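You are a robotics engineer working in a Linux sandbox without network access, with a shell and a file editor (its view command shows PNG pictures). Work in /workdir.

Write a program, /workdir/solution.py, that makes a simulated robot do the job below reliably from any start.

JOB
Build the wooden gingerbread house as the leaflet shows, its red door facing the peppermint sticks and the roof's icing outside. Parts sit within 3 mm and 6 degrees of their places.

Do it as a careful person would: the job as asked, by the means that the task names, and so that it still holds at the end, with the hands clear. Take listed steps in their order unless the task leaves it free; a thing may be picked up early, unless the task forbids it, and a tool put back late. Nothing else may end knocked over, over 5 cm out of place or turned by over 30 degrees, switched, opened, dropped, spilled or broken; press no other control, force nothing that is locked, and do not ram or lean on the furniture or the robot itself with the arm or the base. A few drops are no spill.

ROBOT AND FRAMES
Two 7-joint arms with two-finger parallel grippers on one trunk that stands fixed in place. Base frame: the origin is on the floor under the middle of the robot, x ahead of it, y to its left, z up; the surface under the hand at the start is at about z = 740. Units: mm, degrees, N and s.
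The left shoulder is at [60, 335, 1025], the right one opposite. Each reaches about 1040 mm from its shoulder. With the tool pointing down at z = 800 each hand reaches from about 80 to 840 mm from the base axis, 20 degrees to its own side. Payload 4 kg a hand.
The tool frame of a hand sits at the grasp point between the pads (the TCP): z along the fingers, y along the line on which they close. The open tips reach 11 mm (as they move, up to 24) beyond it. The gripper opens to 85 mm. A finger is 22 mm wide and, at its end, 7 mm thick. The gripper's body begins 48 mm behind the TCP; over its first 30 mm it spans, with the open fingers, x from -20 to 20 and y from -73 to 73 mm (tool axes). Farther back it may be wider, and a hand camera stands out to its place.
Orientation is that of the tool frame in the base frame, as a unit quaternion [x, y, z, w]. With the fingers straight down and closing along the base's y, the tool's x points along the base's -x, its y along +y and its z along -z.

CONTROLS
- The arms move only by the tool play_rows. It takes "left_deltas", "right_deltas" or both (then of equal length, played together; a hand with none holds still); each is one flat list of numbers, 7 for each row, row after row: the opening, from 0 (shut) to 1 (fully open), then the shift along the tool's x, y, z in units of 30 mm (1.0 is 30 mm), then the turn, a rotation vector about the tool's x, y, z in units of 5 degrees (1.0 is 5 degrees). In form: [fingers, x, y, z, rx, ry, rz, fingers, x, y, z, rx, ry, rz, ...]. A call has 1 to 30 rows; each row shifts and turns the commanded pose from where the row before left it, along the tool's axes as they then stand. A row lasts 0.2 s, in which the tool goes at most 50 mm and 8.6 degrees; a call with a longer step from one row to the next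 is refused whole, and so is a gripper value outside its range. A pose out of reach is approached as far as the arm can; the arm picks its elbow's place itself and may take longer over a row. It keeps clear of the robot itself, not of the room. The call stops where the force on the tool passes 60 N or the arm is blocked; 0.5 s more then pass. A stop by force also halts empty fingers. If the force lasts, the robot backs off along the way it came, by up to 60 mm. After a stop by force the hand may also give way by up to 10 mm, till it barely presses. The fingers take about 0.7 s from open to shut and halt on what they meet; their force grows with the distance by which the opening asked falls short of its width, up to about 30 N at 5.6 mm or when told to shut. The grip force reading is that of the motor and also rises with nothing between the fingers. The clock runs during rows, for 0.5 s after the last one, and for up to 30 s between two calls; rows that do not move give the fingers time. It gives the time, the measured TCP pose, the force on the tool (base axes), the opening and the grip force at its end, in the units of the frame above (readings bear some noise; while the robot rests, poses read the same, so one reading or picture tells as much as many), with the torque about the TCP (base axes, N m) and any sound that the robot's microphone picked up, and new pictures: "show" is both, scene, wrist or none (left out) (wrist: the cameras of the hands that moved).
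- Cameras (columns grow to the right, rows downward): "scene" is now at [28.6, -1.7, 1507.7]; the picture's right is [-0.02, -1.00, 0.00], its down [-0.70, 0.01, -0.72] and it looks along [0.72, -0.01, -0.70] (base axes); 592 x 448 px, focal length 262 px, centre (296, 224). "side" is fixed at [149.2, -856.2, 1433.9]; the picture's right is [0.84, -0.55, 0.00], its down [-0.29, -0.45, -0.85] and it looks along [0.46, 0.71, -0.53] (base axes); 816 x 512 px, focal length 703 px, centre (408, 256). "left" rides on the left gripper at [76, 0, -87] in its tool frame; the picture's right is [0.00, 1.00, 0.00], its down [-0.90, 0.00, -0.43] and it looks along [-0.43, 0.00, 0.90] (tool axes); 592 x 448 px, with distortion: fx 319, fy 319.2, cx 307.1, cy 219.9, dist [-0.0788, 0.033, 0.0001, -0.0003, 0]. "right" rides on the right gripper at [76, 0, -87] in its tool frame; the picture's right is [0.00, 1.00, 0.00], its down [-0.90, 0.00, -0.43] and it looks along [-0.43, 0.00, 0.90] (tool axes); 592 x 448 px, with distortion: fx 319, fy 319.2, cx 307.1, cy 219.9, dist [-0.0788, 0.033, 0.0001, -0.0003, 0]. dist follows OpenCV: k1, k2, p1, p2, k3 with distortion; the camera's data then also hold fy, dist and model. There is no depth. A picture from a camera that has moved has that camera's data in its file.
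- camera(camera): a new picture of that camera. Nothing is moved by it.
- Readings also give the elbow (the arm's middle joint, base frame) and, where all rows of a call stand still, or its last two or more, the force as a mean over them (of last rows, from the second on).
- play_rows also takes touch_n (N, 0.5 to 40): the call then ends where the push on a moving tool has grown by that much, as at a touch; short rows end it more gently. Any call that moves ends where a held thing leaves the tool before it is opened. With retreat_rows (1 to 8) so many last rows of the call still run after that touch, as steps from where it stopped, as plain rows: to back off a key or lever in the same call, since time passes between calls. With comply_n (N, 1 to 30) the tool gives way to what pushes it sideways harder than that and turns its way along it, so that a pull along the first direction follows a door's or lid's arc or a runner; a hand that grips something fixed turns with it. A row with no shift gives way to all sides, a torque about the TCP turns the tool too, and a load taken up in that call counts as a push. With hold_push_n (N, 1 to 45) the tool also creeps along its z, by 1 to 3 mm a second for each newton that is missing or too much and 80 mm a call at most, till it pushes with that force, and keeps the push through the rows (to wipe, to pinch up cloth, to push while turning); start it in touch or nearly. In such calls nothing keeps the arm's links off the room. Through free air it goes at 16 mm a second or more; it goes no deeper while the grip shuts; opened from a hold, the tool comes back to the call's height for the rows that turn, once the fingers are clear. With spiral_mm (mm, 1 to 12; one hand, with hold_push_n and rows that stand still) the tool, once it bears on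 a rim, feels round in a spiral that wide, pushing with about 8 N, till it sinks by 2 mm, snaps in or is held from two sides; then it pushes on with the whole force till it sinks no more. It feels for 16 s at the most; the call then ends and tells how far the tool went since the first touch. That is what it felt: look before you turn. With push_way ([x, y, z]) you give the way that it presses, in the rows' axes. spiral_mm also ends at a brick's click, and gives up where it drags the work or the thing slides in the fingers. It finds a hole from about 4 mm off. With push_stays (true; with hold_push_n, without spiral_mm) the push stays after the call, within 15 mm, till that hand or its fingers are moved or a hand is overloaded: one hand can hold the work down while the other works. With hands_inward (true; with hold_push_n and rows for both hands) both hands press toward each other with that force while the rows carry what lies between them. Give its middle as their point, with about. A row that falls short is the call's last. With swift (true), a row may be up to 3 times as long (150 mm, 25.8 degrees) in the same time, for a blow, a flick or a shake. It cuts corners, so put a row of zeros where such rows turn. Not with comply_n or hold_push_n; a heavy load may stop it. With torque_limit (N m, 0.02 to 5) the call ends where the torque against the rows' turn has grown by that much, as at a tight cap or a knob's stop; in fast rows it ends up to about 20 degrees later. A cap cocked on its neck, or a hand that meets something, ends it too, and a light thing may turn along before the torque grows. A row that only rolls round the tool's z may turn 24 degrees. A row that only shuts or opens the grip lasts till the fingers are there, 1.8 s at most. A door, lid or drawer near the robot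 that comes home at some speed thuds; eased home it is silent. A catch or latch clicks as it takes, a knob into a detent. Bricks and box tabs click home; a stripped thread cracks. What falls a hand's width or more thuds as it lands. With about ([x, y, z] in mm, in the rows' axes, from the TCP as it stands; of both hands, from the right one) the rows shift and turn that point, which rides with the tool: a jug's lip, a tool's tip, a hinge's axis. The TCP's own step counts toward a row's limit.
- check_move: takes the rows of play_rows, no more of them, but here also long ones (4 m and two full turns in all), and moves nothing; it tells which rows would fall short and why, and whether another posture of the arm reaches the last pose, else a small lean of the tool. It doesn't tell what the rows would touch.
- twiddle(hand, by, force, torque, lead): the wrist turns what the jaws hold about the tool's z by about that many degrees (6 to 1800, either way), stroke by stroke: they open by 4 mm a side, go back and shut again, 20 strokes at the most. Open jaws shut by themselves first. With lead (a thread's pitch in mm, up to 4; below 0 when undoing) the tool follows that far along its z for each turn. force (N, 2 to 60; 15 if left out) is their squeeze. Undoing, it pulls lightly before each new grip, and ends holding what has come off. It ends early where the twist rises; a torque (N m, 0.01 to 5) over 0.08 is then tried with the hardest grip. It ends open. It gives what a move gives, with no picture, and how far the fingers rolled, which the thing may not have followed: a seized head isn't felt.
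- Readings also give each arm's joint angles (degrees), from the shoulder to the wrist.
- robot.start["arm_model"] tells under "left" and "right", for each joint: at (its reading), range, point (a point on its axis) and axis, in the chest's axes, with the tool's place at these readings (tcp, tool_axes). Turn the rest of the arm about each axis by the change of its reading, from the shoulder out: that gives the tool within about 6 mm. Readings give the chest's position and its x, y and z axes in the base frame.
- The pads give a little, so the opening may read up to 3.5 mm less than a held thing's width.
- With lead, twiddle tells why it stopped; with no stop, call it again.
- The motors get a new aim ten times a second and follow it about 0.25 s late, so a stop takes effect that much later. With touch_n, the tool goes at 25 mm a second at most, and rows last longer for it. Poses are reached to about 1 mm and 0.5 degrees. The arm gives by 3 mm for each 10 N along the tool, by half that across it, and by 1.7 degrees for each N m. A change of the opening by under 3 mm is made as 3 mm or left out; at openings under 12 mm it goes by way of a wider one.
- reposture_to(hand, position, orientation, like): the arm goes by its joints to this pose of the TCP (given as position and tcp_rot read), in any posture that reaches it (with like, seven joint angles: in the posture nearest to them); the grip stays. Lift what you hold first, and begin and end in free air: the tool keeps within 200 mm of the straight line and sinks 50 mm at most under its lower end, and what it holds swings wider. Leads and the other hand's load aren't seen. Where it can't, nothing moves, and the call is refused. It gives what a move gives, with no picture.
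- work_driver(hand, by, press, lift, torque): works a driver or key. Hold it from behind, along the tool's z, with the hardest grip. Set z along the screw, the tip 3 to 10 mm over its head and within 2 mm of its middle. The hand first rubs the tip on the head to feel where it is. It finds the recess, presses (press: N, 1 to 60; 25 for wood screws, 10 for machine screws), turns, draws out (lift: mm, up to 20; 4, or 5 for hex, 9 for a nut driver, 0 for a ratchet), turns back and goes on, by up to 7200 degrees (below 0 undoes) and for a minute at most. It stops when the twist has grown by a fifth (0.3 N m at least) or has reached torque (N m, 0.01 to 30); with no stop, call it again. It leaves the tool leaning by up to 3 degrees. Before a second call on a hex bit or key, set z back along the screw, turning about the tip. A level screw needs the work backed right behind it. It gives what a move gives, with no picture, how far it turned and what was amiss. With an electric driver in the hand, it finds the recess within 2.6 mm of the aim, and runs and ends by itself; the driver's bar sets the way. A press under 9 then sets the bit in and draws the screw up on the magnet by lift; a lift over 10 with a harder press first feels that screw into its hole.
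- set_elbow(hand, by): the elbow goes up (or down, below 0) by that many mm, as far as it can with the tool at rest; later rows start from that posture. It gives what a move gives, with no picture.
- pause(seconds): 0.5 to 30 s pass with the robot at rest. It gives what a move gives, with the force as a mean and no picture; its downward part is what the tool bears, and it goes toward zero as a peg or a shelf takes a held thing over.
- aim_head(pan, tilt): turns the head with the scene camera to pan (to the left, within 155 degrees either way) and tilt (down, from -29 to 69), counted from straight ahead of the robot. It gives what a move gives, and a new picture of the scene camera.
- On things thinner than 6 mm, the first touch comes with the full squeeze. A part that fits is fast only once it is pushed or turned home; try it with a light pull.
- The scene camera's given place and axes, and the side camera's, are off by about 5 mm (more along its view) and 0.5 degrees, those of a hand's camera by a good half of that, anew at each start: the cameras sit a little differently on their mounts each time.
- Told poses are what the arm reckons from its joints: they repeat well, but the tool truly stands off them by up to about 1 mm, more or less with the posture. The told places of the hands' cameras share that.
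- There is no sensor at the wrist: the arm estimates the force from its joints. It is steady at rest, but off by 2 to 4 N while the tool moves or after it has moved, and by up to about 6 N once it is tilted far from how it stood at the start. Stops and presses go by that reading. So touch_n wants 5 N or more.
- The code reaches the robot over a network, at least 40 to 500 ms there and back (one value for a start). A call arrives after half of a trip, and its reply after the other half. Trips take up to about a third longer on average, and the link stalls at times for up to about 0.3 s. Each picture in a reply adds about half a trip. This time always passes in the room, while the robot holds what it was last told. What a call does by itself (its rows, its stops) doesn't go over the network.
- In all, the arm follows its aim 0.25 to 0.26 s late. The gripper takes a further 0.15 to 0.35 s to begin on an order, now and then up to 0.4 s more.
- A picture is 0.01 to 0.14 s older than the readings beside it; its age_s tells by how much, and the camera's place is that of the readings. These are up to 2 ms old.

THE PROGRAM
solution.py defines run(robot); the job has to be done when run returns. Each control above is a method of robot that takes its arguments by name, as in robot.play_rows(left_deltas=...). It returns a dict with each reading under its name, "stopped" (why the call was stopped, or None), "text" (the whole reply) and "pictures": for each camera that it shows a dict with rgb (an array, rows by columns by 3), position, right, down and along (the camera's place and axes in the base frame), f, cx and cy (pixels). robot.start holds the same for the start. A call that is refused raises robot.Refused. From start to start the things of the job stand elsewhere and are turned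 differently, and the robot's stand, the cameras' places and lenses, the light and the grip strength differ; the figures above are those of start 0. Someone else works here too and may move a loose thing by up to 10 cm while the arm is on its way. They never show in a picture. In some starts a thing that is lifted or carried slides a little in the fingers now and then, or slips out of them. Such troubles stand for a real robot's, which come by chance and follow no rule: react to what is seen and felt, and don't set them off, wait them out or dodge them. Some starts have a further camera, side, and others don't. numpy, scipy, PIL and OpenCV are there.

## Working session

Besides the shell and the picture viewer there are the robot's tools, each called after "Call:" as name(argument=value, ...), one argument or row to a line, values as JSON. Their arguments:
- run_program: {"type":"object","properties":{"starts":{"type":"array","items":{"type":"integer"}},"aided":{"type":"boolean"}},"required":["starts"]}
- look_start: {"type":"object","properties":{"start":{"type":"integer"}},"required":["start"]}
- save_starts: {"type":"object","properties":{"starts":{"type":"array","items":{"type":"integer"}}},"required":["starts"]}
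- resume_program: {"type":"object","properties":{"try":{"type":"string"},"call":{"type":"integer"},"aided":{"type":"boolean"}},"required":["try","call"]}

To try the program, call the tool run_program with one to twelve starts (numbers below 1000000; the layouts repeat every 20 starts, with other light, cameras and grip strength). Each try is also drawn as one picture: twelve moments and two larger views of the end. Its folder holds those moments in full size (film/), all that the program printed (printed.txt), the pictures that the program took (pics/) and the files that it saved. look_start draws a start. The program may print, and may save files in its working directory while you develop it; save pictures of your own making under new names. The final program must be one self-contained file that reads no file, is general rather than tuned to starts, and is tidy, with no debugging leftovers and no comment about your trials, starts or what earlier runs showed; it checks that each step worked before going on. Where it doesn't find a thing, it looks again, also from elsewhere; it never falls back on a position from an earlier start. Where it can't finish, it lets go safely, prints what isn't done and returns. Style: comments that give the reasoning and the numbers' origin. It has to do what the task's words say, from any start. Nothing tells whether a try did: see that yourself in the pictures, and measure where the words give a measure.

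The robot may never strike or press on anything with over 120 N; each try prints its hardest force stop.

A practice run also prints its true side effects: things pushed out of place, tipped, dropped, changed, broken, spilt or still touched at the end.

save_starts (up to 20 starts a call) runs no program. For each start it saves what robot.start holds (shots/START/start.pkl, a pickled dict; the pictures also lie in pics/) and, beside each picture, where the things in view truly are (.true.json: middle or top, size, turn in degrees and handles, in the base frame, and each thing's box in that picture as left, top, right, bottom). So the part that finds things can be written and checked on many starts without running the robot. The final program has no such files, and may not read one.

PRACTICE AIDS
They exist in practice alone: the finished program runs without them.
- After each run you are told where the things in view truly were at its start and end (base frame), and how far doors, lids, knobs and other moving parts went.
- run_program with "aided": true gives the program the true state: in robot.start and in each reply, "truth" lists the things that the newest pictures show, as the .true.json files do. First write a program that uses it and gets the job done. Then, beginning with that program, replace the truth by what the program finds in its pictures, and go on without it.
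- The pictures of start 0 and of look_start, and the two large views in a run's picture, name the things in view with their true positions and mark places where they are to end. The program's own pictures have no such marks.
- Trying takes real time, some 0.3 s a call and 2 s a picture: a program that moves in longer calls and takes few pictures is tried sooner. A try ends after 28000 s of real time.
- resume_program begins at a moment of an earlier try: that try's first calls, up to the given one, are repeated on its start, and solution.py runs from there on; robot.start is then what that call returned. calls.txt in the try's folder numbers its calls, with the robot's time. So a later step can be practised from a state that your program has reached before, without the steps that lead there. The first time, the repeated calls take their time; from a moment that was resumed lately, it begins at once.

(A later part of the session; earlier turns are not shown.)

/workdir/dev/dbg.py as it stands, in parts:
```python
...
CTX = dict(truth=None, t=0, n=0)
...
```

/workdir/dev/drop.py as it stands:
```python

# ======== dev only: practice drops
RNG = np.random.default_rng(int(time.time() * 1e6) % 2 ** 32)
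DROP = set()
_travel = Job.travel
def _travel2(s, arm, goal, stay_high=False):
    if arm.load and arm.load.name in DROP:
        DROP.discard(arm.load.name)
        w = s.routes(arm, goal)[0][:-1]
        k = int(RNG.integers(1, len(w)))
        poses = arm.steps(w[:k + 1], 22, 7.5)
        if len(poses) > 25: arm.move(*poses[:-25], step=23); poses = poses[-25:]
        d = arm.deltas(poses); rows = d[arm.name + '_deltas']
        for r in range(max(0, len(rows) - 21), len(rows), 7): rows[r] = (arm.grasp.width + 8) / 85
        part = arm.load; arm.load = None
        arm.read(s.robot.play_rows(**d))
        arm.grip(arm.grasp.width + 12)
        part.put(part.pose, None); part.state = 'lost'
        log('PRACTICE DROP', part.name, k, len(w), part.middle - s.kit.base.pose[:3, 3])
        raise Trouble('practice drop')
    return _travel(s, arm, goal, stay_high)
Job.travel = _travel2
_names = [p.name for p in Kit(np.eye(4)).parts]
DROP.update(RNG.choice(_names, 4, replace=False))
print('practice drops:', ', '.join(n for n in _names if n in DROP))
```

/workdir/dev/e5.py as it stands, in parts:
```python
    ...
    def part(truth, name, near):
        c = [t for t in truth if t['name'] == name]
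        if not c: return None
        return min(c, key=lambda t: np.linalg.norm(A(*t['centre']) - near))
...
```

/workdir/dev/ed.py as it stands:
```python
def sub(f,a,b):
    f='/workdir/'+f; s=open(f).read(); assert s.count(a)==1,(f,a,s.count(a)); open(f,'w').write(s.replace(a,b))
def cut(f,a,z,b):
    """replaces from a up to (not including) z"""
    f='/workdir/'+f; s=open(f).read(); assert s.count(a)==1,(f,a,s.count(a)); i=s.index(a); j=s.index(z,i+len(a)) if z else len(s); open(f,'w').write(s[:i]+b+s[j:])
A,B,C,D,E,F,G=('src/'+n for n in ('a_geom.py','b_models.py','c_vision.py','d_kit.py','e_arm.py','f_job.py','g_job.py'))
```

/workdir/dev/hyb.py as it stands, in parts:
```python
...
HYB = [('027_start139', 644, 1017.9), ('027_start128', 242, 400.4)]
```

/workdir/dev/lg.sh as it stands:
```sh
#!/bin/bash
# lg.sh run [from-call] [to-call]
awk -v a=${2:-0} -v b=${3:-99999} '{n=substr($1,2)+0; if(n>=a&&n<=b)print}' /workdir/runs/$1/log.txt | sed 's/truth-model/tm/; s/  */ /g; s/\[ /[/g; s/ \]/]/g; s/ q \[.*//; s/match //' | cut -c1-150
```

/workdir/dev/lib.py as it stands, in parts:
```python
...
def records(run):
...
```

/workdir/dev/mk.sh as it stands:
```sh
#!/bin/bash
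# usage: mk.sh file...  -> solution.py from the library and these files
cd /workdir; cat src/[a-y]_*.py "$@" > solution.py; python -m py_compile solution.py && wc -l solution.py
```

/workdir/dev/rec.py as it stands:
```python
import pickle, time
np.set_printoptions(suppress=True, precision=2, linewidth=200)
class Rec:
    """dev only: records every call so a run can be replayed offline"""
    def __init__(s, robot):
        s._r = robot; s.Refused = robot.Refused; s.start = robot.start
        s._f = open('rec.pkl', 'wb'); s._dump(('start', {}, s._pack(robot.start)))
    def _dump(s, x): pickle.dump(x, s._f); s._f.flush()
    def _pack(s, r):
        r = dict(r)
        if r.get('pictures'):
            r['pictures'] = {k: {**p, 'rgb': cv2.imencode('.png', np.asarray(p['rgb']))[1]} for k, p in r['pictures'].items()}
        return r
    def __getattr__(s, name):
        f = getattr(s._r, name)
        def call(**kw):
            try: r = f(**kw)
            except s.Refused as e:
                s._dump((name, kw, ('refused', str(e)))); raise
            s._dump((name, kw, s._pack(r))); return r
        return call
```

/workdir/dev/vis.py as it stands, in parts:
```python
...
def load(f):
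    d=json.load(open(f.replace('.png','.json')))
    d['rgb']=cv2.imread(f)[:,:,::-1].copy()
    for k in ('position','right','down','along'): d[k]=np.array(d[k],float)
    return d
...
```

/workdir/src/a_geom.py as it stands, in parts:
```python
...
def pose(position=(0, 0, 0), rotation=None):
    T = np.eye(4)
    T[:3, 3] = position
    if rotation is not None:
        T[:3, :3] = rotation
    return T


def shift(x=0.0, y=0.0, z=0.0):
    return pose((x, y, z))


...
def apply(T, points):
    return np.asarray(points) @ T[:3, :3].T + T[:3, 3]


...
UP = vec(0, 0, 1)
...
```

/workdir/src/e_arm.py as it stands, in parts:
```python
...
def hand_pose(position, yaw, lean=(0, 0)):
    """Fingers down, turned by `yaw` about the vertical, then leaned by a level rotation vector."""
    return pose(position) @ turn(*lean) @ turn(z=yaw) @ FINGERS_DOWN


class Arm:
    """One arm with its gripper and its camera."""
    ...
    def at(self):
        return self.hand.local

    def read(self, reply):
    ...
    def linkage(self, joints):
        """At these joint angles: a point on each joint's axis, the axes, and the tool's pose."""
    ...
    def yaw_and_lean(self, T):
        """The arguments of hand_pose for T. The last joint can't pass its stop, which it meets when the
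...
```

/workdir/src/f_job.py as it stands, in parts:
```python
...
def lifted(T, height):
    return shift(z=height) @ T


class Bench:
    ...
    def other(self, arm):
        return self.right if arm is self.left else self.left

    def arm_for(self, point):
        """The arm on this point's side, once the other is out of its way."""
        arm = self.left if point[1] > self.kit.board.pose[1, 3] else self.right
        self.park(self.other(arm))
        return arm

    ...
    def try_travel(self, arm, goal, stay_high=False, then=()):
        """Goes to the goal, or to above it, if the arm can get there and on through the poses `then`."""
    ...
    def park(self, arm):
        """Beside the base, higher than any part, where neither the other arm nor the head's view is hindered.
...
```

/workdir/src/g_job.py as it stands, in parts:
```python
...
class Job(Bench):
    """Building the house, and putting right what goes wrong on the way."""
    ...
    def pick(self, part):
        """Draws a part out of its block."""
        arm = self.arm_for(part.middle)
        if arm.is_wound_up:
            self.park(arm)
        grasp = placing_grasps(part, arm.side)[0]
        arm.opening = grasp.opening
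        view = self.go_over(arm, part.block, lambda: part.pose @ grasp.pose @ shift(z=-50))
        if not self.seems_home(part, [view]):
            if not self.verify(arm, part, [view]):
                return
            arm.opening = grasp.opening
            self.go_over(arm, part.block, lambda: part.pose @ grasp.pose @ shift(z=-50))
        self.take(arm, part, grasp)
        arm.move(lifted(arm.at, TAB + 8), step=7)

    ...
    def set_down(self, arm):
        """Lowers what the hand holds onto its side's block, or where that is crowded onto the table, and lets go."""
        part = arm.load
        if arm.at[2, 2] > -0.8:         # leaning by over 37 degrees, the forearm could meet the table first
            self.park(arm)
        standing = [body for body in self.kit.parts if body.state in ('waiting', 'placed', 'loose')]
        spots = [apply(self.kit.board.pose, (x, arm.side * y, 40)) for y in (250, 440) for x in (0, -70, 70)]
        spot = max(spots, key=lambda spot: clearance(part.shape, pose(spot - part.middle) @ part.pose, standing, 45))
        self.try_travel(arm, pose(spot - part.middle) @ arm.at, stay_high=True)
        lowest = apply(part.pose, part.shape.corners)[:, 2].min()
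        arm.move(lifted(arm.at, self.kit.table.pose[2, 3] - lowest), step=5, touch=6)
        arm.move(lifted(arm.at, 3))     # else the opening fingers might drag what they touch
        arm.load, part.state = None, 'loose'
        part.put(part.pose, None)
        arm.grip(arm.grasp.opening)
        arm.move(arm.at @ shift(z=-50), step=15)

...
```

Call:
run_program(
  starts=[140,143,146,149,151,157],
  aided=true,
)

```text
start 140: the program ran to its end; ended at 1340 s after 865 calls; force stops 0; side effects: none; picture: runs/031_start140/film.png
truly, at the start (base frame, mm): door gable middle [562.0, 250.0, 825.0], turned -90.0 degrees; window gable middle [614.0, 250.0, 825.0], turned -90.0 degrees; side wall panel middle [514.0, 250.0, 799.0], turned -90.0 degrees; side wall panel middle [464.0, 250.0, 799.0], turned -90.0 degrees; roof panel middle [617.0, -250.0, 801.0], turned -90.0 degrees; roof panel middle [567.0, -250.0, 801.0], turned -90.0 degrees; chimney middle [504.0, -250.0, 792.0], turned -90.0 degrees; fir tree middle [409.0, 290.0, 802.0], turned -90.0 degrees; fir tree middle [409.0, 210.0, 802.0], turned -90.0 degrees; peppermint stick middle [464.0, -195.0, 790.0], turned -90.0 degrees; peppermint stick middle [464.0, -305.0, 790.0], turned -90.0 degrees; red gumdrop middle [409.0, -305.0, 777.0], turned -90.0 degrees; yellow gumdrop middle [409.0, -195.0, 777.0], turned -90.0 degrees; green gumdrop middle [409.0, -250.0, 777.0], turned -90.0 degrees; slotted block middle [509.0, 250.0, 763.0], turned -90.0 degrees; snow base middle [499.0, 0.0, 764.0], turned -90.0 degrees
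truly, at the end (base frame, mm): door gable middle [482.0, 1.0, 827.0], turned -90.0 degrees; window gable middle [574.0, 0.0, 827.0], turned -90.0 degrees; side wall panel middle [529.0, -50.0, 801.0], turned 180.0 degrees; side wall panel middle [529.0, 51.0, 801.0], turned -180.0 degrees; roof panel middle [530.0, 33.0, 865.0], turned 180.0 degrees; roof panel middle [529.0, -33.0, 865.0], turned 0.0 degrees; chimney middle [529.0, 0.0, 902.0], turned 90.0 degrees; fir tree middle [477.0, -98.0, 804.0], turned -90.0 degrees; fir tree middle [477.0, 99.0, 804.0], turned -90.0 degrees; peppermint stick middle [452.0, 33.0, 792.0], turned 0.0 degrees; peppermint stick middle [452.0, -31.0, 792.0], turned -1.0 degrees; red gumdrop middle [423.0, 81.0, 779.0], turned -30.0 degrees; yellow gumdrop middle [419.0, 1.0, 779.0], turned 0.0 degrees; green gumdrop middle [423.0, -79.0, 779.0], turned 16.0 degrees; slotted block middle [508.0, 250.0, 763.0], turned -90.0 degrees; slotted block middle [509.0, -250.0, 763.0], turned -90.0 degrees
practice drops: left roof panel, chimney, left tree, yellow gumdrop
practice drop; trying again
the left roof panel had to be moved clear; trying again
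practice drop; trying again
practice drop; trying again
practice drop; trying again
The house is built.
time 1339 calls 865

start 143: the program ran to its end; ended at 1947 s after 1045 calls; force stops 0; side effects: none; picture: runs/031_start143/film.png
truly, at the start (base frame, mm): door gable middle [512.0, 350.0, 825.0], turned -90.0 degrees; window gable middle [564.0, 350.0, 825.0], turned -90.0 degrees; side wall panel middle [464.0, 350.0, 799.0], turned -90.0 degrees; side wall panel middle [414.0, 350.0, 799.0], turned -90.0 degrees; roof panel middle [567.0, -150.0, 801.0], turned -90.0 degrees; roof panel middle [517.0, -150.0, 801.0], turned -90.0 degrees; chimney middle [454.0, -150.0, 792.0], turned -90.0 degrees; fir tree middle [359.0, 390.0, 802.0], turned -90.0 degrees; fir tree middle [359.0, 310.0, 802.0], turned -90.0 degrees; peppermint stick middle [414.0, -95.0, 790.0], turned -90.0 degrees; peppermint stick middle [414.0, -205.0, 790.0], turned -90.0 degrees; red gumdrop middle [359.0, -205.0, 777.0], turned -90.0 degrees; yellow gumdrop middle [359.0, -95.0, 777.0], turned -90.0 degrees; green gumdrop middle [359.0, -150.0, 777.0], turned -90.0 degrees; slotted block middle [459.0, -150.0, 763.0], turned -90.0 degrees; slotted block middle [459.0, 350.0, 763.0], turned -90.0 degrees
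truly, at the end (base frame, mm): door gable middle [433.0, 100.0, 827.0], turned -90.0 degrees; window gable middle [524.0, 100.0, 827.0], turned -90.0 degrees; side wall panel middle [479.0, 50.0, 801.0], turned -180.0 degrees; side wall panel middle [479.0, 150.0, 801.0], turned -180.0 degrees; roof panel middle [480.0, 133.0, 865.0], turned -180.0 degrees; roof panel middle [478.0, 67.0, 865.0], turned 0.0 degrees; chimney middle [479.0, 100.0, 902.0], turned -90.0 degrees; fir tree middle [427.0, 2.0, 804.0], turned -90.0 degrees; fir tree middle [427.0, 198.0, 804.0], turned -90.0 degrees; peppermint stick middle [402.0, 133.0, 792.0], turned 1.0 degrees; peppermint stick middle [402.0, 69.0, 792.0], turned 0.0 degrees; red gumdrop middle [373.0, 180.0, 779.0], turned 108.0 degrees; yellow gumdrop middle [369.0, 100.0, 779.0], turned 0.0 degrees; green gumdrop middle [373.0, 20.0, 779.0], turned 13.0 degrees; slotted block middle [459.0, 350.0, 763.0], turned -90.0 degrees; slotted block middle [459.0, -150.0, 763.0], turned -90.0 degrees
practice drops: left wall, right roof panel, left tree, red gumdrop
practice drop; trying again
practice drop; trying again
practice drop; trying again
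practice drop; trying again
the red gumdrop is not seen in the fingers; trying again
the red gumdrop has moved in the fingers; trying again
the hands cannot meet to pass the red gumdrop; trying again
the hands cannot meet to pass the red gumdrop; trying again
the fingers did not get hold of the red gumdrop; trying again
the red gumdrop has moved in the fingers; trying again
the red gumdrop is not seen in the fingers; trying again
the red gumdrop has moved in the fingers; trying again
The house is built.
time 1947 calls 1045

start 146: the program ran to its end; ended at 1048 s after 742 calls; force stops 0; side effects: none; picture: runs/031_start146/film.png
truly, at the start (base frame, mm): door gable middle [512.0, 300.0, 825.0], turned -90.0 degrees; window gable middle [564.0, 300.0, 825.0], turned -90.0 degrees; side wall panel middle [464.0, 300.0, 799.0], turned -90.0 degrees; side wall panel middle [414.0, 300.0, 799.0], turned -90.0 degrees; roof panel middle [567.0, -200.0, 801.0], turned -90.0 degrees; roof panel middle [517.0, -200.0, 801.0], turned -90.0 degrees; chimney middle [454.0, -200.0, 792.0], turned -90.0 degrees; fir tree middle [359.0, 340.0, 802.0], turned -90.0 degrees; fir tree middle [359.0, 260.0, 802.0], turned -90.0 degrees; peppermint stick middle [414.0, -145.0, 790.0], turned -90.0 degrees; peppermint stick middle [414.0, -255.0, 790.0], turned -90.0 degrees; red gumdrop middle [359.0, -255.0, 777.0], turned -90.0 degrees; yellow gumdrop middle [359.0, -145.0, 777.0], turned -90.0 degrees; green gumdrop middle [359.0, -200.0, 777.0], turned -90.0 degrees; slotted block middle [459.0, 300.0, 763.0], turned -90.0 degrees; slotted block middle [459.0, -200.0, 763.0], turned -90.0 degrees
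truly, at the end (base frame, mm): door gable middle [433.0, 50.0, 827.0], turned -90.0 degrees; window gable middle [524.0, 50.0, 827.0], turned -90.0 degrees; side wall panel middle [479.0, 0.0, 801.0], turned -180.0 degrees; side wall panel middle [479.0, 100.0, 801.0], turned 180.0 degrees; roof panel middle [480.0, 83.0, 865.0], turned 180.0 degrees; roof panel middle [479.0, 17.0, 865.0], turned 0.0 degrees; chimney middle [479.0, 50.0, 902.0], turned -90.0 degrees; fir tree middle [427.0, -48.0, 804.0], turned -90.0 degrees; fir tree middle [427.0, 148.0, 804.0], turned -90.0 degrees; peppermint stick middle [402.0, 82.0, 792.0], turned 0.0 degrees; peppermint stick middle [402.0, 18.0, 792.0], turned 0.0 degrees; red gumdrop middle [373.0, 130.0, 779.0], turned -36.0 degrees; yellow gumdrop middle [369.0, 50.0, 779.0], turned 0.0 degrees; green gumdrop middle [373.0, -30.0, 779.0], turned 15.0 degrees; slotted block middle [459.0, -200.0, 763.0], turned -90.0 degrees; slotted block middle [459.0, 300.0, 763.0], turned -90.0 degrees
practice drops: window gable, left tree, right tree, red gumdrop
practice drop; trying again
practice drop; trying again
practice drop; trying again
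practice drop; trying again
The house is built.
time 1048 calls 742

start 149: the program ran to its end; ended at 1438 s after 971 calls; force stops 0; side effects: none; picture: runs/031_start149/film.png
truly, at the start (base frame, mm): door gable middle [512.0, 200.0, 825.0], turned -90.0 degrees; window gable middle [564.0, 200.0, 825.0], turned -90.0 degrees; side wall panel middle [464.0, 200.0, 799.0], turned -90.0 degrees; side wall panel middle [414.0, 200.0, 799.0], turned -90.0 degrees; roof panel middle [567.0, -300.0, 801.0], turned -90.0 degrees; roof panel middle [517.0, -300.0, 801.0], turned -90.0 degrees; chimney middle [454.0, -300.0, 792.0], turned -90.0 degrees; fir tree middle [359.0, 240.0, 802.0], turned -90.0 degrees; fir tree middle [359.0, 160.0, 802.0], turned -90.0 degrees; peppermint stick middle [414.0, -245.0, 790.0], turned -90.0 degrees; peppermint stick middle [414.0, -355.0, 790.0], turned -90.0 degrees; red gumdrop middle [359.0, -355.0, 777.0], turned -90.0 degrees; yellow gumdrop middle [359.0, -245.0, 777.0], turned -90.0 degrees; green gumdrop middle [359.0, -300.0, 777.0], turned -90.0 degrees; slotted block middle [459.0, 200.0, 763.0], turned -90.0 degrees; slotted block middle [459.0, -300.0, 763.0], turned -90.0 degrees
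truly, at the end (base frame, mm): door gable middle [432.0, -50.0, 827.0], turned -90.0 degrees; window gable middle [524.0, -50.0, 827.0], turned -90.0 degrees; side wall panel middle [479.0, -100.0, 801.0], turned 0.0 degrees; side wall panel middle [479.0, 0.0, 801.0], turned -180.0 degrees; roof panel middle [480.0, -17.0, 865.0], turned 180.0 degrees; roof panel middle [479.0, -83.0, 865.0], turned 0.0 degrees; chimney middle [479.0, -50.0, 902.0], turned -90.0 degrees; fir tree middle [427.0, -148.0, 804.0], turned -90.0 degrees; fir tree middle [427.0, 48.0, 804.0], turned -90.0 degrees; peppermint stick middle [402.0, -18.0, 792.0], turned 0.0 degrees; peppermint stick middle [402.0, -82.0, 792.0], turned 0.0 degrees; red gumdrop middle [453.0, -299.0, 780.0], turned 17.0 degrees; yellow gumdrop middle [359.0, -245.0, 777.0], turned -90.0 degrees; green gumdrop middle [359.0, -300.0, 777.0], turned -90.0 degrees; slotted block middle [459.0, -300.0, 763.0], turned -90.0 degrees; slotted block middle [459.0, 200.0, 763.0], turned -90.0 degrees
practice drops: door gable, right wall, chimney, red gumdrop
practice drop; trying again
practice drop; trying again
practice drop; trying again
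practice drop; trying again
stopped in row 1 (left hand): the held thing left the tool; the commanded pose is now the measured one; trying again
the red gumdrop has moved in the fingers; trying again
the left elbow would meet the wall; trying again
the left elbow would meet the wall; trying again
the right hand cannot get out of the way; trying again
the right hand cannot get out of the way; trying again
the right hand cannot get out of the way; trying again
the right hand cannot get out of the way; trying again
the right hand cannot get out of the way; trying again
the right hand cannot get out of the way; trying again
the right hand cannot get out of the way; trying again
the right hand cannot get out of the way; trying again
the right hand cannot get out of the way; trying again
the right hand cannot get out of the way; trying again
the right hand cannot get out of the way; trying again
the right hand cannot get out of the way; trying again
Not finished: the red gumdrop gave trouble too often. Not done: red gumdrop, yellow gumdrop, green gumdrop.
time 1438 calls 971

start 151: the program ran to its end; ended at 1550 s after 1100 calls; force stops 0; side effects: none; picture: runs/031_start151/film.png
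truly, at the start (base frame, mm): door gable middle [462.0, 300.0, 825.0], turned -90.0 degrees; window gable middle [514.0, 300.0, 825.0], turned -90.0 degrees; side wall panel middle [414.0, 300.0, 799.0], turned -90.0 degrees; side wall panel middle [364.0, 300.0, 799.0], turned -90.0 degrees; roof panel middle [517.0, -200.0, 801.0], turned -90.0 degrees; roof panel middle [467.0, -200.0, 801.0], turned -90.0 degrees; chimney middle [404.0, -200.0, 792.0], turned -90.0 degrees; fir tree middle [309.0, 340.0, 802.0], turned -90.0 degrees; fir tree middle [309.0, 260.0, 802.0], turned -90.0 degrees; peppermint stick middle [364.0, -145.0, 790.0], turned -90.0 degrees; peppermint stick middle [364.0, -255.0, 790.0], turned -90.0 degrees; red gumdrop middle [309.0, -255.0, 777.0], turned -90.0 degrees; yellow gumdrop middle [309.0, -145.0, 777.0], turned -90.0 degrees; green gumdrop middle [309.0, -200.0, 777.0], turned -90.0 degrees; slotted block middle [409.0, -200.0, 763.0], turned -90.0 degrees; slotted block middle [409.0, 300.0, 763.0], turned -90.0 degrees
truly, at the end (base frame, mm): door gable middle [382.0, 50.0, 827.0], turned -90.0 degrees; window gable middle [474.0, 50.0, 827.0], turned 90.0 degrees; side wall panel middle [429.0, 0.0, 801.0], turned 180.0 degrees; side wall panel middle [429.0, 100.0, 801.0], turned 0.0 degrees; roof panel middle [429.0, 83.0, 865.0], turned 180.0 degrees; roof panel middle [429.0, 17.0, 865.0], turned 0.0 degrees; chimney middle [430.0, 50.0, 902.0], turned -90.0 degrees; fir tree middle [377.0, -48.0, 804.0], turned -90.0 degrees; fir tree middle [377.0, 148.0, 804.0], turned -90.0 degrees; peppermint stick middle [352.0, 82.0, 792.0], turned 93.0 degrees; peppermint stick middle [352.0, 18.0, 792.0], turned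 13.0 degrees; red gumdrop middle [323.0, 130.0, 779.0], turned -30.0 degrees; yellow gumdrop middle [319.0, 50.0, 779.0], turned 0.0 degrees; green gumdrop middle [323.0, -30.0, 779.0], turned 15.0 degrees; slotted block middle [409.0, 300.0, 763.0], turned -90.0 degrees; slotted block middle [409.0, -200.0, 763.0], turned -90.0 degrees
practice drops: right wall, left wall, left stick, left tree
the window gable does not go into its hole; trying again
the window gable has moved in the fingers; trying again
the window gable does not go into its hole; trying again
the window gable has moved in the fingers; trying again
practice drop; trying again
practice drop; trying again
practice drop; trying again
practice drop; trying again
The house is built.
time 1550 calls 1100

start 157: the program ran to its end; ended at 1241 s after 738 calls; force stops 0; side effects: none; picture: runs/031_start157/film.png
truly, at the start (base frame, mm): door gable middle [462.0, 250.0, 825.0], turned -90.0 degrees; window gable middle [514.0, 250.0, 825.0], turned -90.0 degrees; side wall panel middle [414.0, 250.0, 799.0], turned -90.0 degrees; side wall panel middle [364.0, 250.0, 799.0], turned -90.0 degrees; roof panel middle [517.0, -250.0, 801.0], turned -90.0 degrees; roof panel middle [467.0, -250.0, 801.0], turned -90.0 degrees; chimney middle [404.0, -250.0, 792.0], turned -90.0 degrees; fir tree middle [309.0, 290.0, 802.0], turned -90.0 degrees; fir tree middle [309.0, 210.0, 802.0], turned -90.0 degrees; peppermint stick middle [364.0, -195.0, 790.0], turned -90.0 degrees; peppermint stick middle [364.0, -305.0, 790.0], turned -90.0 degrees; red gumdrop middle [309.0, -305.0, 777.0], turned -90.0 degrees; yellow gumdrop middle [309.0, -195.0, 777.0], turned -90.0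 degrees; green gumdrop middle [309.0, -250.0, 777.0], turned -90.0 degrees; slotted block middle [409.0, -250.0, 763.0], turned -90.0 degrees; gingerbread house leaflet middle [701.0, -205.0, 873.0], turned -85.0 degrees
truly, at the end (base frame, mm): door gable middle [382.0, 0.0, 827.0], turned -90.0 degrees; window gable middle [475.0, 0.0, 827.0], turned -90.0 degrees; side wall panel middle [429.0, -50.0, 801.0], turned -180.0 degrees; side wall panel middle [429.0, 50.0, 801.0], turned -180.0 degrees; roof panel middle [430.0, 33.0, 865.0], turned 180.0 degrees; roof panel middle [428.0, -33.0, 865.0], turned 0.0 degrees; chimney middle [429.0, 0.0, 902.0], turned -90.0 degrees; fir tree middle [377.0, -98.0, 804.0], turned -90.0 degrees; fir tree middle [377.0, 98.0, 804.0], turned -90.0 degrees; peppermint stick middle [352.0, 32.0, 792.0], turned 14.0 degrees; peppermint stick middle [352.0, -32.0, 792.0], turned 0.0 degrees; red gumdrop middle [323.0, 80.0, 779.0], turned -31.0 degrees; yellow gumdrop middle [319.0, 0.0, 779.0], turned 0.0 degrees; green gumdrop middle [323.0, -80.0, 779.0], turned 15.0 degrees; slotted block middle [408.0, -252.0, 763.0], turned -89.0 degrees; slotted block middle [410.0, 250.0, 763.0], turned -90.0 degrees
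practice drops: window gable, right wall, right roof panel, left stick
practice drop; trying again
practice drop; trying again
practice drop; trying again
the right roof panel had to be moved clear; trying again
practice drop; trying again
The house is built.
time 1241 calls 738
```

```bash
cd /workdir; k=$(grep "TROUBLE.*has moved" runs/031_start149/log.txt | head -1 | sed 's/^\[\([0-9]*\).*/\1/'); awk -v a=$k '{n=substr($1,2)+0; if(n>=a&&n<=a+62)print}' runs/031_start149/log.txt | grep -v "fit\|verify" | sed 's/  */ /g; s/\[ /[/g; s/err \[[^]]*\]//' | cut -c1-150 | head -44
```

```text
[675 1113] move left at [359.02 -58.48 1024.56]  0.20 w 35.9 q [-23 23 -78 123 30 8 103]
[675 1113] TROUBLE in hand_over the red gumdrop has moved in the fingers
[677 1118] move left at [478.86 259.93 1011.91]  0.26 w 35.9 q [-26 26 -52 91 21 74 61]
[678 1118] hand_over right
[679 1118] CHECK left hand would fall short: row 4 (row 4: joint 4 at its end (1 is at the shoulder); short by 18.0 mm and 4.0 degrees; another postur
[681 1118] CHECK right hand would fall short: row 3, 4, 5, 6 (row 3: joint 4 at its end (1 is at the shoulder); short by 33.0 mm and 5.0 degrees; anot
[683 1125] move right at [396.11 65.91 954.77]  0.25 w 21.4 q [6 42 -35 143 -156 60 2]
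[684 1125] ELBOW left 5 18 raised 0 gaps [161.94 -4.91] [-26.6 26.1 -53.5 90.4 21.5 74.3 59.9]
[686 1130] ELBOW left 5 14 raised 1 gaps [168.44 -49.18] [-23.6 27.1 -36.5 89.1 -1.4 73.3 103.7]
[688 1133] ELBOW left 4 9 raised 1 gaps [179.38 -64.67] [-17.8 30.7 -17.6 87.4 -23.2 81.5 146.5]
[689 1135] ELBOW left 1 6 raised 0 gaps [117.36 -65.47] [-28. 40.5 -28.9 87.1 -28.3 84.4 172.5]
[694 1140] TROUBLE in hand_over the left elbow would meet the wall
[696 1145] move left at [479.26 259.93 1012.71]  0.37 w 35.9 q [2 18 -10 91 3 71 78]
[697 1148] hand_over right
[700 1150] move right at [394.51 65.71 955.67]  0.29 w 21.4 q [6 42 -35 143 -156 60 2]
[701 1150] ELBOW left 5 18 raised 0 gaps [161.64 -4.28] [-26.6 26.2 -53.6 90.3 21.7 74.5 60. ]
[703 1154] ELBOW left 5 14 raised 1 gaps [166.98 -49.47] [-24. 27.2 -36.9 89. -1.3 73.5 103.8]
[705 1158] ELBOW left 4 9 raised 1 gaps [182.08 -65.26] [-17.3 30.2 -16.8 87.9 -23.5 81.2 146.8]
[710 1164] TROUBLE in hand_over the left elbow would meet the wall
[712 1168] move left at [479.26 260.83 1013.71]  0.23 w 35.9 q [6 18 -4 92 1 71 80]
[713 1171] set_down right
[718 1181] TROUBLE in set_down the right hand cannot get out of the way
[718 1181] set_down right
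[720 1185] move right at [457.11 -308.09 830.07]  0.09 w 21.4 q [-42 90 -111 115 -98 -102 175]
[721 1187] move right 6 TOUCH at [457.51 -308.19 804.67]  0.00 w 21.4 q [-43 93 -109 116 -94 -102 176]
[722 1188] move right at [456.41 -307.99 807.97]  0.09 w 21.4 q [-43 92 -109 117 -95 -102 175]
[723 1189] move right at [456.41 -307.99 807.87]  0.09 w 39.4 q [-43 92 -109 117 -95 -102 175]
[724 1191] move right at [454.01 -313.09 858.07]  0.15 w 39.4 q [-43 88 -114 114 -101 -105 175]
[724 1191] inspect
[725 1191] CHECK right hand would fall short: row 2, 3, 4, 5, 6 (row 2: joint 6, 7 at its end (1 is at the shoulder); short by 58.0 mm and 24.0 degree
[726 1191] CHECK right hand would fall short: row 2, 3, 4, 5, 6 (row 2: joint 6, 7 at its end (1 is at the shoulder); short by 57.0 mm and 25.0 degree
[727 1191] CHECK right hand would fall short: row 2, 3, 4, 5, 6 (row 2: joint 6, 7 at its end (1 is at the shoulder); short by 59.0 mm and 23.0 degree
[728 1191] CHECK right hand would fall short: row 2, 3, 4, 5, 6 (row 2: joint 6, 7 at its end (1 is at the shoulder); short by 59.0 mm and 25.0 degree
[729 1191] CHECK right hand would fall short: row 2, 3, 4, 5, 6 (row 2: joint 6, 7 at its end (1 is at the shoulder); short by 58.0 mm and 21.0 degree
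[730 1191] CHECK right hand would fall short: row 2, 3, 4, 5, 6 (row 2: joint 6, 7 at its end (1 is at the shoulder); short by 59.0 mm and 24.0 degree
[731 1191] CHECK right hand would fall short: row 2, 3 (row 2: joint 6, 7 at its end (1 is at the shoulder); short by 46.0 mm and 3.0 degrees; another
[732 1191] CHECK right hand would fall short: row 3, 4 (row 3: joint 6, 7 at its end (1 is at the shoulder); short by 81.0 mm and 4.0 degrees; another
[734 1198] move right at [533.41 -48.89 940.37]  0.37 w 84.6 q [7 69 -80 45 -129 -110 124]
```

```bash
cd /workdir && dev/lg.sh 031_start151 44 70 | cut -c1-128 | tail -24
```

```text
[54 81] move left at [474.3 49.64 905.32] err [0.3 0.47 -0.26] 0.34 w 6.0
[55 82] move left at [473.4 49.14 905.12] err [-0.6 -0.02 -0.46] 0.26 w 6.0
[55 82] look_at_load left
[57 83] fit window gable 0.35 n 111 [-0. -0.51 0.34 -0.01 -0. 0.02] tm [-0.58 14.01 -21.37] yaw -90.0 tilt 1
[57 83] fit window gable 0.40 n 115 [-0.07 -0.45 4.59 -0.17 -2.48 0.17] tm [-0.46 12.53 -17.16] yaw -90.0 tilt 1
[57 83] fit window gable 0.43 n 116 [-0.09 -0.28 5.46 -0.27 -1.2 0.02] tm [-0.23 13.15 -12.26] yaw -90.0 tilt 1
[57 83] fit window gable 0.56 n 117 [-0.1 -0.3 4.69 -0.21 -1.36 0.09] tm [-0.28 12.94 -9.03] yaw -90.0 tilt 1
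[57 83] fit window gable 0.62 n 117 [-0.14 -0.29 2.15 -0.18 -2.17 0.09] tm [-0.29 12.19 -7.59] yaw -90.0 tilt 1
[57 83] fit window gable 0.66 n 117 [-0.06 -0.27 3.38 -0.04 -0.78 0.15] tm [-0.39 13.28 -2.33] yaw -90.0 tilt 1
[57 83] fit snow base 1.00 n 457 [0.15 0.12 0.24 -0. -0. -0.01] tm [-0.19 0.36 -1.09] yaw -90.0 tilt 0
[57 83] -> look_at_load 14.076730436928528
[58 84] move left 8 at [473.99 48.63 906.21] err [0.17 -1.07 4.24] 0.18 w 6.0
[59 86] move left 8 TOUCH at [474.09 49.53 905.51] err [0.26 -0.17 37.62] 0.07 w 6.0
[60 87] move left at [474.3 50.92 921.61] err [0.21 1.39 0.1] 0.16 w 6.0
[61 89] move left 8 at [473.39 48.93 905.11] err [-0.43 -0.76 3.14] 0.41 w 6.0
[62 90] move left 8 TOUCH at [473.99 49.13 904.51] err [0.16 -0.57 36.62] 0.21 w 6.0
[63 91] move left at [474.29 50.02 921.21] err [0.3 0.89 0.7] 0.30 w 6.0
[64 93] move left 8 at [474.89 49.42 904.41] err [-0.73 -0.26 2.44] 0.19 w 6.0
[65 94] move left 8 TOUCH at [475.88 48.21 903.51] err [0.26 -1.47 35.62] 0.48 w 6.0
[66 95] move left at [475.39 50.51 920.11] err [-0.49 2.3 0.6] 0.16 w 6.0
[67 97] move left 8 at [475.1 50.32 903.51] err [0.37 -0.93 1.54] 0.18 w 6.0
[68 98] move left 8 TOUCH at [475.5 50.72 903.21] err [0.76 -0.53 35.32] 0.19 w 6.0
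[69 99] move left at [474.3 51.92 919.61] err [-1.2 1.2 0.4] 0.16 w 6.0
[70 101] move left 8 at [473.5 50.53 903.11] err [0.57 -0.73 1.14] 0.31 w 6.0
```

```bash
cd /workdir && dev/lg.sh 031_start151 40 53 | cut -c1-128 | tail -14; awk '{n=substr($1,2)+0; if(n>=713&&n<=718)print}' runs/031_start149/log.txt | cut -c1-200; sed -n '713,719p' runs/031_start149/calls.txt; grep -n "TROUBLE" runs/031_start149/log.txt | tail -13 | head -3 | cut -c1-100; cat > /tmp/t.py <<'EOF'
exec(open('/workdir/dev/lib.py').read())
R=records('031_start149')
for k in list(range(713,720))+list(range(735,len(R))):
    n,kw,r=R[k]
    if n=='reposture_to' and k<800: print(k,kw['position'],r[1][:260] if isinstance(r,tuple) else (r['right_position'],r['right_joint angles'],r['stopped'],r['text'][:150]))
print([R[0][2]['arm_model']['right']['range']])
EOF
python /tmp/t.py | cut -c1-420
```

```text
[40 62] pick window gable
[42 66] move left at [515.5 299.12 932.84] err [0.52 -0.2 -0.08] 0.53 w 32.4
[44 67] fit left block 0.83 n 1273 [0.98 -0.26 -0.12 -0. 0. -0.05] tm [-2.01 0.47 0.12] yaw -90.0 tilt 0
[44 67] fit window gable 0.66 n 190 [0.26 0.3 -0.57 0.42 0.35 -0.17] tm [-2.25 0.72 0.66] yaw -90.0 tilt 0
[44 67] GRASP w 6/32 tip [0. 0. 74.] yaw 90 lean [0. -0.] placing
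[44 67] take left window gable
[45 68] move left at [515.88 298.36 914.41] err [-0.08 -0.62 -0.5] 0.10 w 32.4
[46 70] move left 10 at [515.79 299.57 880.71] err [-0.18 0.6 0.8] 0.19 w 32.4
[47 71] move left 10 at [515.49 298.98 869.61] err [-0.48 0. -0.3] 0.10 w 32.4
[48 72] move left at [515.79 299.08 869.71] err [0.3 0.1 0.1] 0.26 w 6.0
[49 74] move left at [515.98 298.87 889.91] err [0.19 -0.21 0.2] 0.11 w 6.0
[49 74] insert left window gable
[51 79] move left at [472.73 49.83 905.21] err [-1.15 0.33 -0.48] 0.26 w 6.0
[53 80] fit snow base 1.00 n 458 [0.13 -0.32 -0.12 -0. -0. -0.01] tm [-0.05 0.48 -0.85] yaw -90.0 tilt 0
[713 1171] set_down right
[718 1181] TROUBLE in set_down the right hand cannot get out of the way
[718 1181] set_down right
713 1171.0 s reposture_to
714 1171.5 s check_move
715 1178.7 s play_rows
716 1179.6 s play_rows
717 1180.7 s play_rows
718 1181.3 s check_move
719 1184.9 s play_rows
70:[74 123] TROUBLE in insert practice drop
180:[197 324] TROUBLE in insert practice drop
434:[407 661] TROUBLE in insert practice drop
713 [478.75796851716785, 260.5667838055442, 1013.3812181144258] ([394.7, 65.9, 956.1], [5.7, 41.5, -34.9, 142.8, -156.4, 60.0, 1.5], None, 'time_s: 1171.0\nleft_position: [478.7, 260.6, 1013.9]\nleft_tcp_rot: [0.708, -0.706, -0.002, -0.001]\nleft_force: [-1.4, -0.5, -2.1]\nleft_ft_torque: [0.1')
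718 [479.72943758051167, -359.4324111552968, 1013.1477748278817] it found no way there; nothing moved
780 [479.72943758051167, -359.4324111552968, 1013.1477748278817] it found no way there; nothing moved
787 [479.72943758051167, -359.4324111552968, 1013.1477748278817] it found no way there; nothing moved
794 [479.72943758051167, -359.4324111552968, 1013.1477748278817] it found no way there; nothing moved
[[[-175.0, 175.0], [-126.0, 126.0], [-175.0, 175.0], [2.0, 145.0], [-175.0, 175.0], [-117.0, 117.0], [-175.0, 175.0]]]
```

```bash
cd /workdir && awk '{n=substr($1,2)+0; if(n>=735&&n<=788)print}' runs/031_start149/log.txt | grep "move\|TROUBLE\|CHECK" | sed 's/  */ /g; s/\[ /[/g; s/err \[[^]]*\]//' | cut -c1-170 | tail -9; cat > dev/x2.py <<'EOF'

def run(robot):
    r = robot.start; print(r['right_position'], r['right_joint angles'])
    rest = hand_pose((479.7, -359.4, 1013.1), -90); here = np.array(r['right_position'])
    def go(name, T, like):
        k = dict(like=Arm.POSTURE) if like else {}
        try:
            r = robot.reposture_to(hand='right', position=T[:3, 3].tolist(), orientation=Rotation.from_matrix(T[:3, :3]).as_quat().tolist(), **k)
            print(name, like, 'OK', r['right_position'], r['right_joint angles']); return True
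        except robot.Refused as e: print(name, like, str(e)[:40])
    for name, T in [('rest', rest), ('rest+100', lifted(rest, 100)), ('rest+200', lifted(rest, 200)), ('rest x+100 z+100', shift(100, 0, 100) @ rest),
                    ('here', hand_pose(here, -90)), ('here+150', hand_pose(here + 150 * UP, -90))]:
        if go(name, T, True): return
    go('rest', rest, False); go('rest', rest, True); go('rest+100', lifted(rest, 100), True)
EOF
dev/mk.sh dev/x2.py
```

```text
[778 1246] CHECK right hand would fall short: row 8, 9 (row 8: joint 6, 7 at its end (1 is at the shoulder); short by 7.0 mm and 8.0 degrees; another posture of the arm r
[779 1249] move right at [448.34 -274.75 1053.86]  0.00 w 21.4 q [-25 24 -64 91 -146 -86 58]
[781 1249] CHECK right hand would fall short: row 8, 9 (row 8: joint 6, 7 at its end (1 is at the shoulder); short by 10.0 mm and 15.0 degrees; another posture of the arm
[782 1249] CHECK right hand would fall short: row 8, 9 (row 8: joint 6, 7 at its end (1 is at the shoulder); short by 10.0 mm and 16.0 degrees; another posture of the arm
[783 1249] CHECK right hand would fall short: row 8, 9 (row 8: joint 6, 7 at its end (1 is at the shoulder); short by 9.0 mm and 15.0 degrees; another posture of the arm 
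[784 1249] CHECK right hand would fall short: row 8, 9 (row 8: joint 6, 7 at its end (1 is at the shoulder); short by 12.0 mm and 16.0 degrees; another posture of the arm
[785 1249] CHECK right hand would fall short: row 8, 9 (row 8: joint 6, 7 at its end (1 is at the shoulder); short by 11.0 mm and 14.0 degrees; another posture of the arm
[786 1252] move right at [448.64 -274.65 1053.46]  0.00 w 21.4 q [-25 24 -64 91 -146 -86 58]
[788 1252] CHECK right hand would fall short: row 8, 9 (row 8: joint 6, 7 at its end (1 is at the shoulder); short by 10.0 mm and 15.0 degrees; another posture of the arm
2078 solution.py
```

Call:
resume_program(
  try="031_start149",
  call=779,
)

```text
start 149: the program ran to its end; ended at 1251 s after 9 calls; force stops 0; side effects: house red drop is still touched; picture: runs/032_start149/film.png
truly, at the start (base frame, mm): door gable middle [512.0, 200.0, 825.0], turned -90.0 degrees; window gable middle [564.0, 200.0, 825.0], turned -90.0 degrees; side wall panel middle [464.0, 200.0, 799.0], turned -90.0 degrees; side wall panel middle [414.0, 200.0, 799.0], turned -90.0 degrees; roof panel middle [567.0, -300.0, 801.0], turned -90.0 degrees; roof panel middle [517.0, -300.0, 801.0], turned -90.0 degrees; chimney middle [454.0, -300.0, 792.0], turned -90.0 degrees; fir tree middle [359.0, 240.0, 802.0], turned -90.0 degrees; fir tree middle [359.0, 160.0, 802.0], turned -90.0 degrees; peppermint stick middle [414.0, -245.0, 790.0], turned -90.0 degrees; peppermint stick middle [414.0, -355.0, 790.0], turned -90.0 degrees; red gumdrop middle [359.0, -355.0, 777.0], turned -90.0 degrees; yellow gumdrop middle [359.0, -245.0, 777.0], turned -90.0 degrees; green gumdrop middle [359.0, -300.0, 777.0], turned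 -90.0 degrees; slotted block middle [459.0, 200.0, 763.0], turned -90.0 degrees; slotted block middle [459.0, -300.0, 763.0], turned -90.0 degrees
truly, at the end (base frame, mm): door gable middle [432.0, -50.0, 827.0], turned -90.0 degrees; window gable middle [524.0, -50.0, 827.0], turned -90.0 degrees; side wall panel middle [479.0, -100.0, 801.0], turned 0.0 degrees; side wall panel middle [479.0, 0.0, 801.0], turned -180.0 degrees; roof panel middle [480.0, -17.0, 865.0], turned 180.0 degrees; roof panel middle [479.0, -83.0, 865.0], turned 0.0 degrees; chimney middle [479.0, -50.0, 902.0], turned -90.0 degrees; fir tree middle [427.0, -148.0, 804.0], turned -90.0 degrees; fir tree middle [427.0, 48.0, 804.0], turned -90.0 degrees; peppermint stick middle [402.0, -18.0, 792.0], turned 0.0 degrees; peppermint stick middle [402.0, -82.0, 792.0], turned 0.0 degrees; red gumdrop middle [450.0, -283.0, 1037.0], turned 179.0 degrees; yellow gumdrop middle [359.0, -245.0, 777.0], turned -90.0 degrees; green gumdrop middle [359.0, -300.0, 777.0], turned -90.0 degrees; slotted block middle [459.0, 200.0, 763.0], turned -90.0 degrees; slotted block middle [459.0, -300.0, 763.0], turned -90.0 degrees
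[448.6, -273.6, 1053.6] [-25.0, 23.9, -64.3, 91.1, -145.8, -86.2, 57.8]
rest True it found no way there; nothing moved
rest+100 True it found no way there; nothing moved
rest+200 True it found no way there; nothing moved
rest x+100 z+100 True it found no way there; nothing moved
here True it found no way there; nothing moved
here+150 True it found no way there; nothing moved
rest False it found no way there; nothing moved
rest True it found no way there; nothing moved
rest+100 True it found no way there; nothing moved
```

```bash
cd /workdir && cat > /tmp/e.py <<'EOF'
exec(open('dev/ed.py').read())
sub(F, '''        """The arm on this point's side, once the other is out of its way."""
        arm = self.left if point[1] > self.kit.board.pose[1, 3] else self.right
        self.park(self.other(arm))
''', '''        """The arm on this point's side, at ease, once the other is out of its way."""
        arm = self.left if point[1] > self.kit.board.pose[1, 3] else self.right
        self.park(self.other(arm))
        if arm.is_wound_up:
            self.park(arm)
''')
sub(G, '''        if arm.is_wound_up:
            self.park(arm)
        grasp = placing_grasps''', '''        grasp = placing_grasps''')
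sub(G, """        if arm.at[2, 2] > -0.8:         # leaning by over 37 degrees, the forearm could meet the table first
            self.park(arm)
""", "")
sub(G, """        self.try_travel(arm, pose(spot - part.middle) @ arm.at, stay_high=True)
        lowest = apply(part.pose, part.shape.corners)[:, 2].min()
""", """        # The hand goes upright if it can. However it leans, the wrist (55 mm in radius) stays above the block.
        for tool in (hand_pose(spot, arm.side * 90), hand_pose(spot, arm.yaw_and_lean(arm.at)[0]), arm.at):
            with contextlib.suppress(Shortfall):
                if self.try_travel(arm, pose(spot - apply(tool @ part.local, part.shape.middle)) @ tool, True):
                    break
        lowest = min(*apply(part.pose, part.shape.corners)[:, 2], arm.linkage(arm.joints)[0][5, 2] - 100)
""")
sub(G, "@ tool, True):", "@ tool, True):")
EOF
python /tmp/e.py; awk 'length>120' src/*.py; python - <<'EOF'
exec(open('/workdir/dev/lib.py').read())
class R0: start=pickle.load(open('/workdir/shots/0/start.pkl','rb'))
a=Arm(R0(),'right'); p,ax,T=a.linkage(a.joints); print(p-T[:3,3])
EOF
python - <<'EOF'
s=open('/workdir/dev/hyb.py').read()
s=s[:s.index('HYB = ')]+'''HYB = [('031_start149', 713, 1171.0)]
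_arm_for = Job.arm_for
def _arm_for2(s, point):
    if CTX['n'] >= HYB[0][1]: return _arm_for(s, point)
    arm = s.left if point[1] > s.kit.board.pose[1, 3] else s.right
    s.park(s.other(arm))
    if arm.is_wound_up and sys._getframe(1).f_code.co_name == 'pick': s.park(arm)
    return arm
Job.arm_for = _arm_for2
'''
open('/workdir/dev/hyb.py','w').write(s)
EOF
dev/mk.sh dev/rec.py dev/dbg.py dev/drop.py dev/hyb.py
```

```text
[[-416.27  -68.19 -182.73]
 [-419.27  -72.69  -54.33]
 [-335.46 -136.6   127.84]
 [-251.45 -190.61  313.11]
 [ -86.3   -63.27  311.77]
 [  -0.87   -0.71  309.5 ]
 [  -0.48   -0.25  142.1 ]]
2270 solution.py
```

Call:
resume_program(
  try="031_start149",
  call=713,
  aided=true,
)

```text
start 149: the program ran to its end; ended at 1673 s after 268 calls; force stops 0; side effects: none; picture: runs/033_start149/film.png
truly, at the start (base frame, mm): door gable middle [512.0, 200.0, 825.0], turned -90.0 degrees; window gable middle [564.0, 200.0, 825.0], turned -90.0 degrees; side wall panel middle [464.0, 200.0, 799.0], turned -90.0 degrees; side wall panel middle [414.0, 200.0, 799.0], turned -90.0 degrees; roof panel middle [567.0, -300.0, 801.0], turned -90.0 degrees; roof panel middle [517.0, -300.0, 801.0], turned -90.0 degrees; chimney middle [454.0, -300.0, 792.0], turned -90.0 degrees; fir tree middle [359.0, 240.0, 802.0], turned -90.0 degrees; fir tree middle [359.0, 160.0, 802.0], turned -90.0 degrees; peppermint stick middle [414.0, -245.0, 790.0], turned -90.0 degrees; peppermint stick middle [414.0, -355.0, 790.0], turned -90.0 degrees; red gumdrop middle [359.0, -355.0, 777.0], turned -90.0 degrees; yellow gumdrop middle [359.0, -245.0, 777.0], turned -90.0 degrees; green gumdrop middle [359.0, -300.0, 777.0],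 turned -90.0 degrees; slotted block middle [459.0, 200.0, 763.0], turned -90.0 degrees; slotted block middle [459.0, -300.0, 763.0], turned -90.0 degrees
truly, at the end (base frame, mm): door gable middle [432.0, -50.0, 827.0], turned -90.0 degrees; window gable middle [524.0, -50.0, 827.0], turned -90.0 degrees; side wall panel middle [479.0, -100.0, 801.0], turned 0.0 degrees; side wall panel middle [479.0, 0.0, 801.0], turned -180.0 degrees; roof panel middle [480.0, -17.0, 865.0], turned 180.0 degrees; roof panel middle [479.0, -83.0, 865.0], turned 0.0 degrees; chimney middle [479.0, -50.0, 902.0], turned -90.0 degrees; fir tree middle [427.0, -148.0, 804.0], turned -90.0 degrees; fir tree middle [427.0, 48.0, 804.0], turned -90.0 degrees; peppermint stick middle [402.0, -18.0, 792.0], turned 0.0 degrees; peppermint stick middle [402.0, -82.0, 792.0], turned 0.0 degrees; red gumdrop middle [373.0, 30.0, 779.0], turned -59.0 degrees; yellow gumdrop middle [369.0, -50.0, 779.0], turned 0.0 degrees; green gumdrop middle [373.0, -130.0, 779.0], turned 15.0 degrees; slotted block middle [459.0, -300.0, 763.0], turned -90.0 degrees; slotted block middle [459.0, 200.0, 763.0], turned -90.0 degrees
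practice drops: door gable, right roof panel, chimney, green gumdrop
practice drop; trying again
practice drop; trying again
practice drop; trying again
practice drop; trying again
stopped in row 1 (left hand): the held thing left the tool; the commanded pose is now the measured one; trying again
the red gumdrop has moved in the fingers; trying again
the left elbow would meet the wall; trying again
the left elbow would meet the wall; trying again
the fingers did not get hold of the red gumdrop; trying again
the red gumdrop has moved in the fingers; trying again
the red gumdrop has moved in the fingers; trying again
the left elbow would meet the wall; trying again
The house is built.
time 1673 calls 981
```

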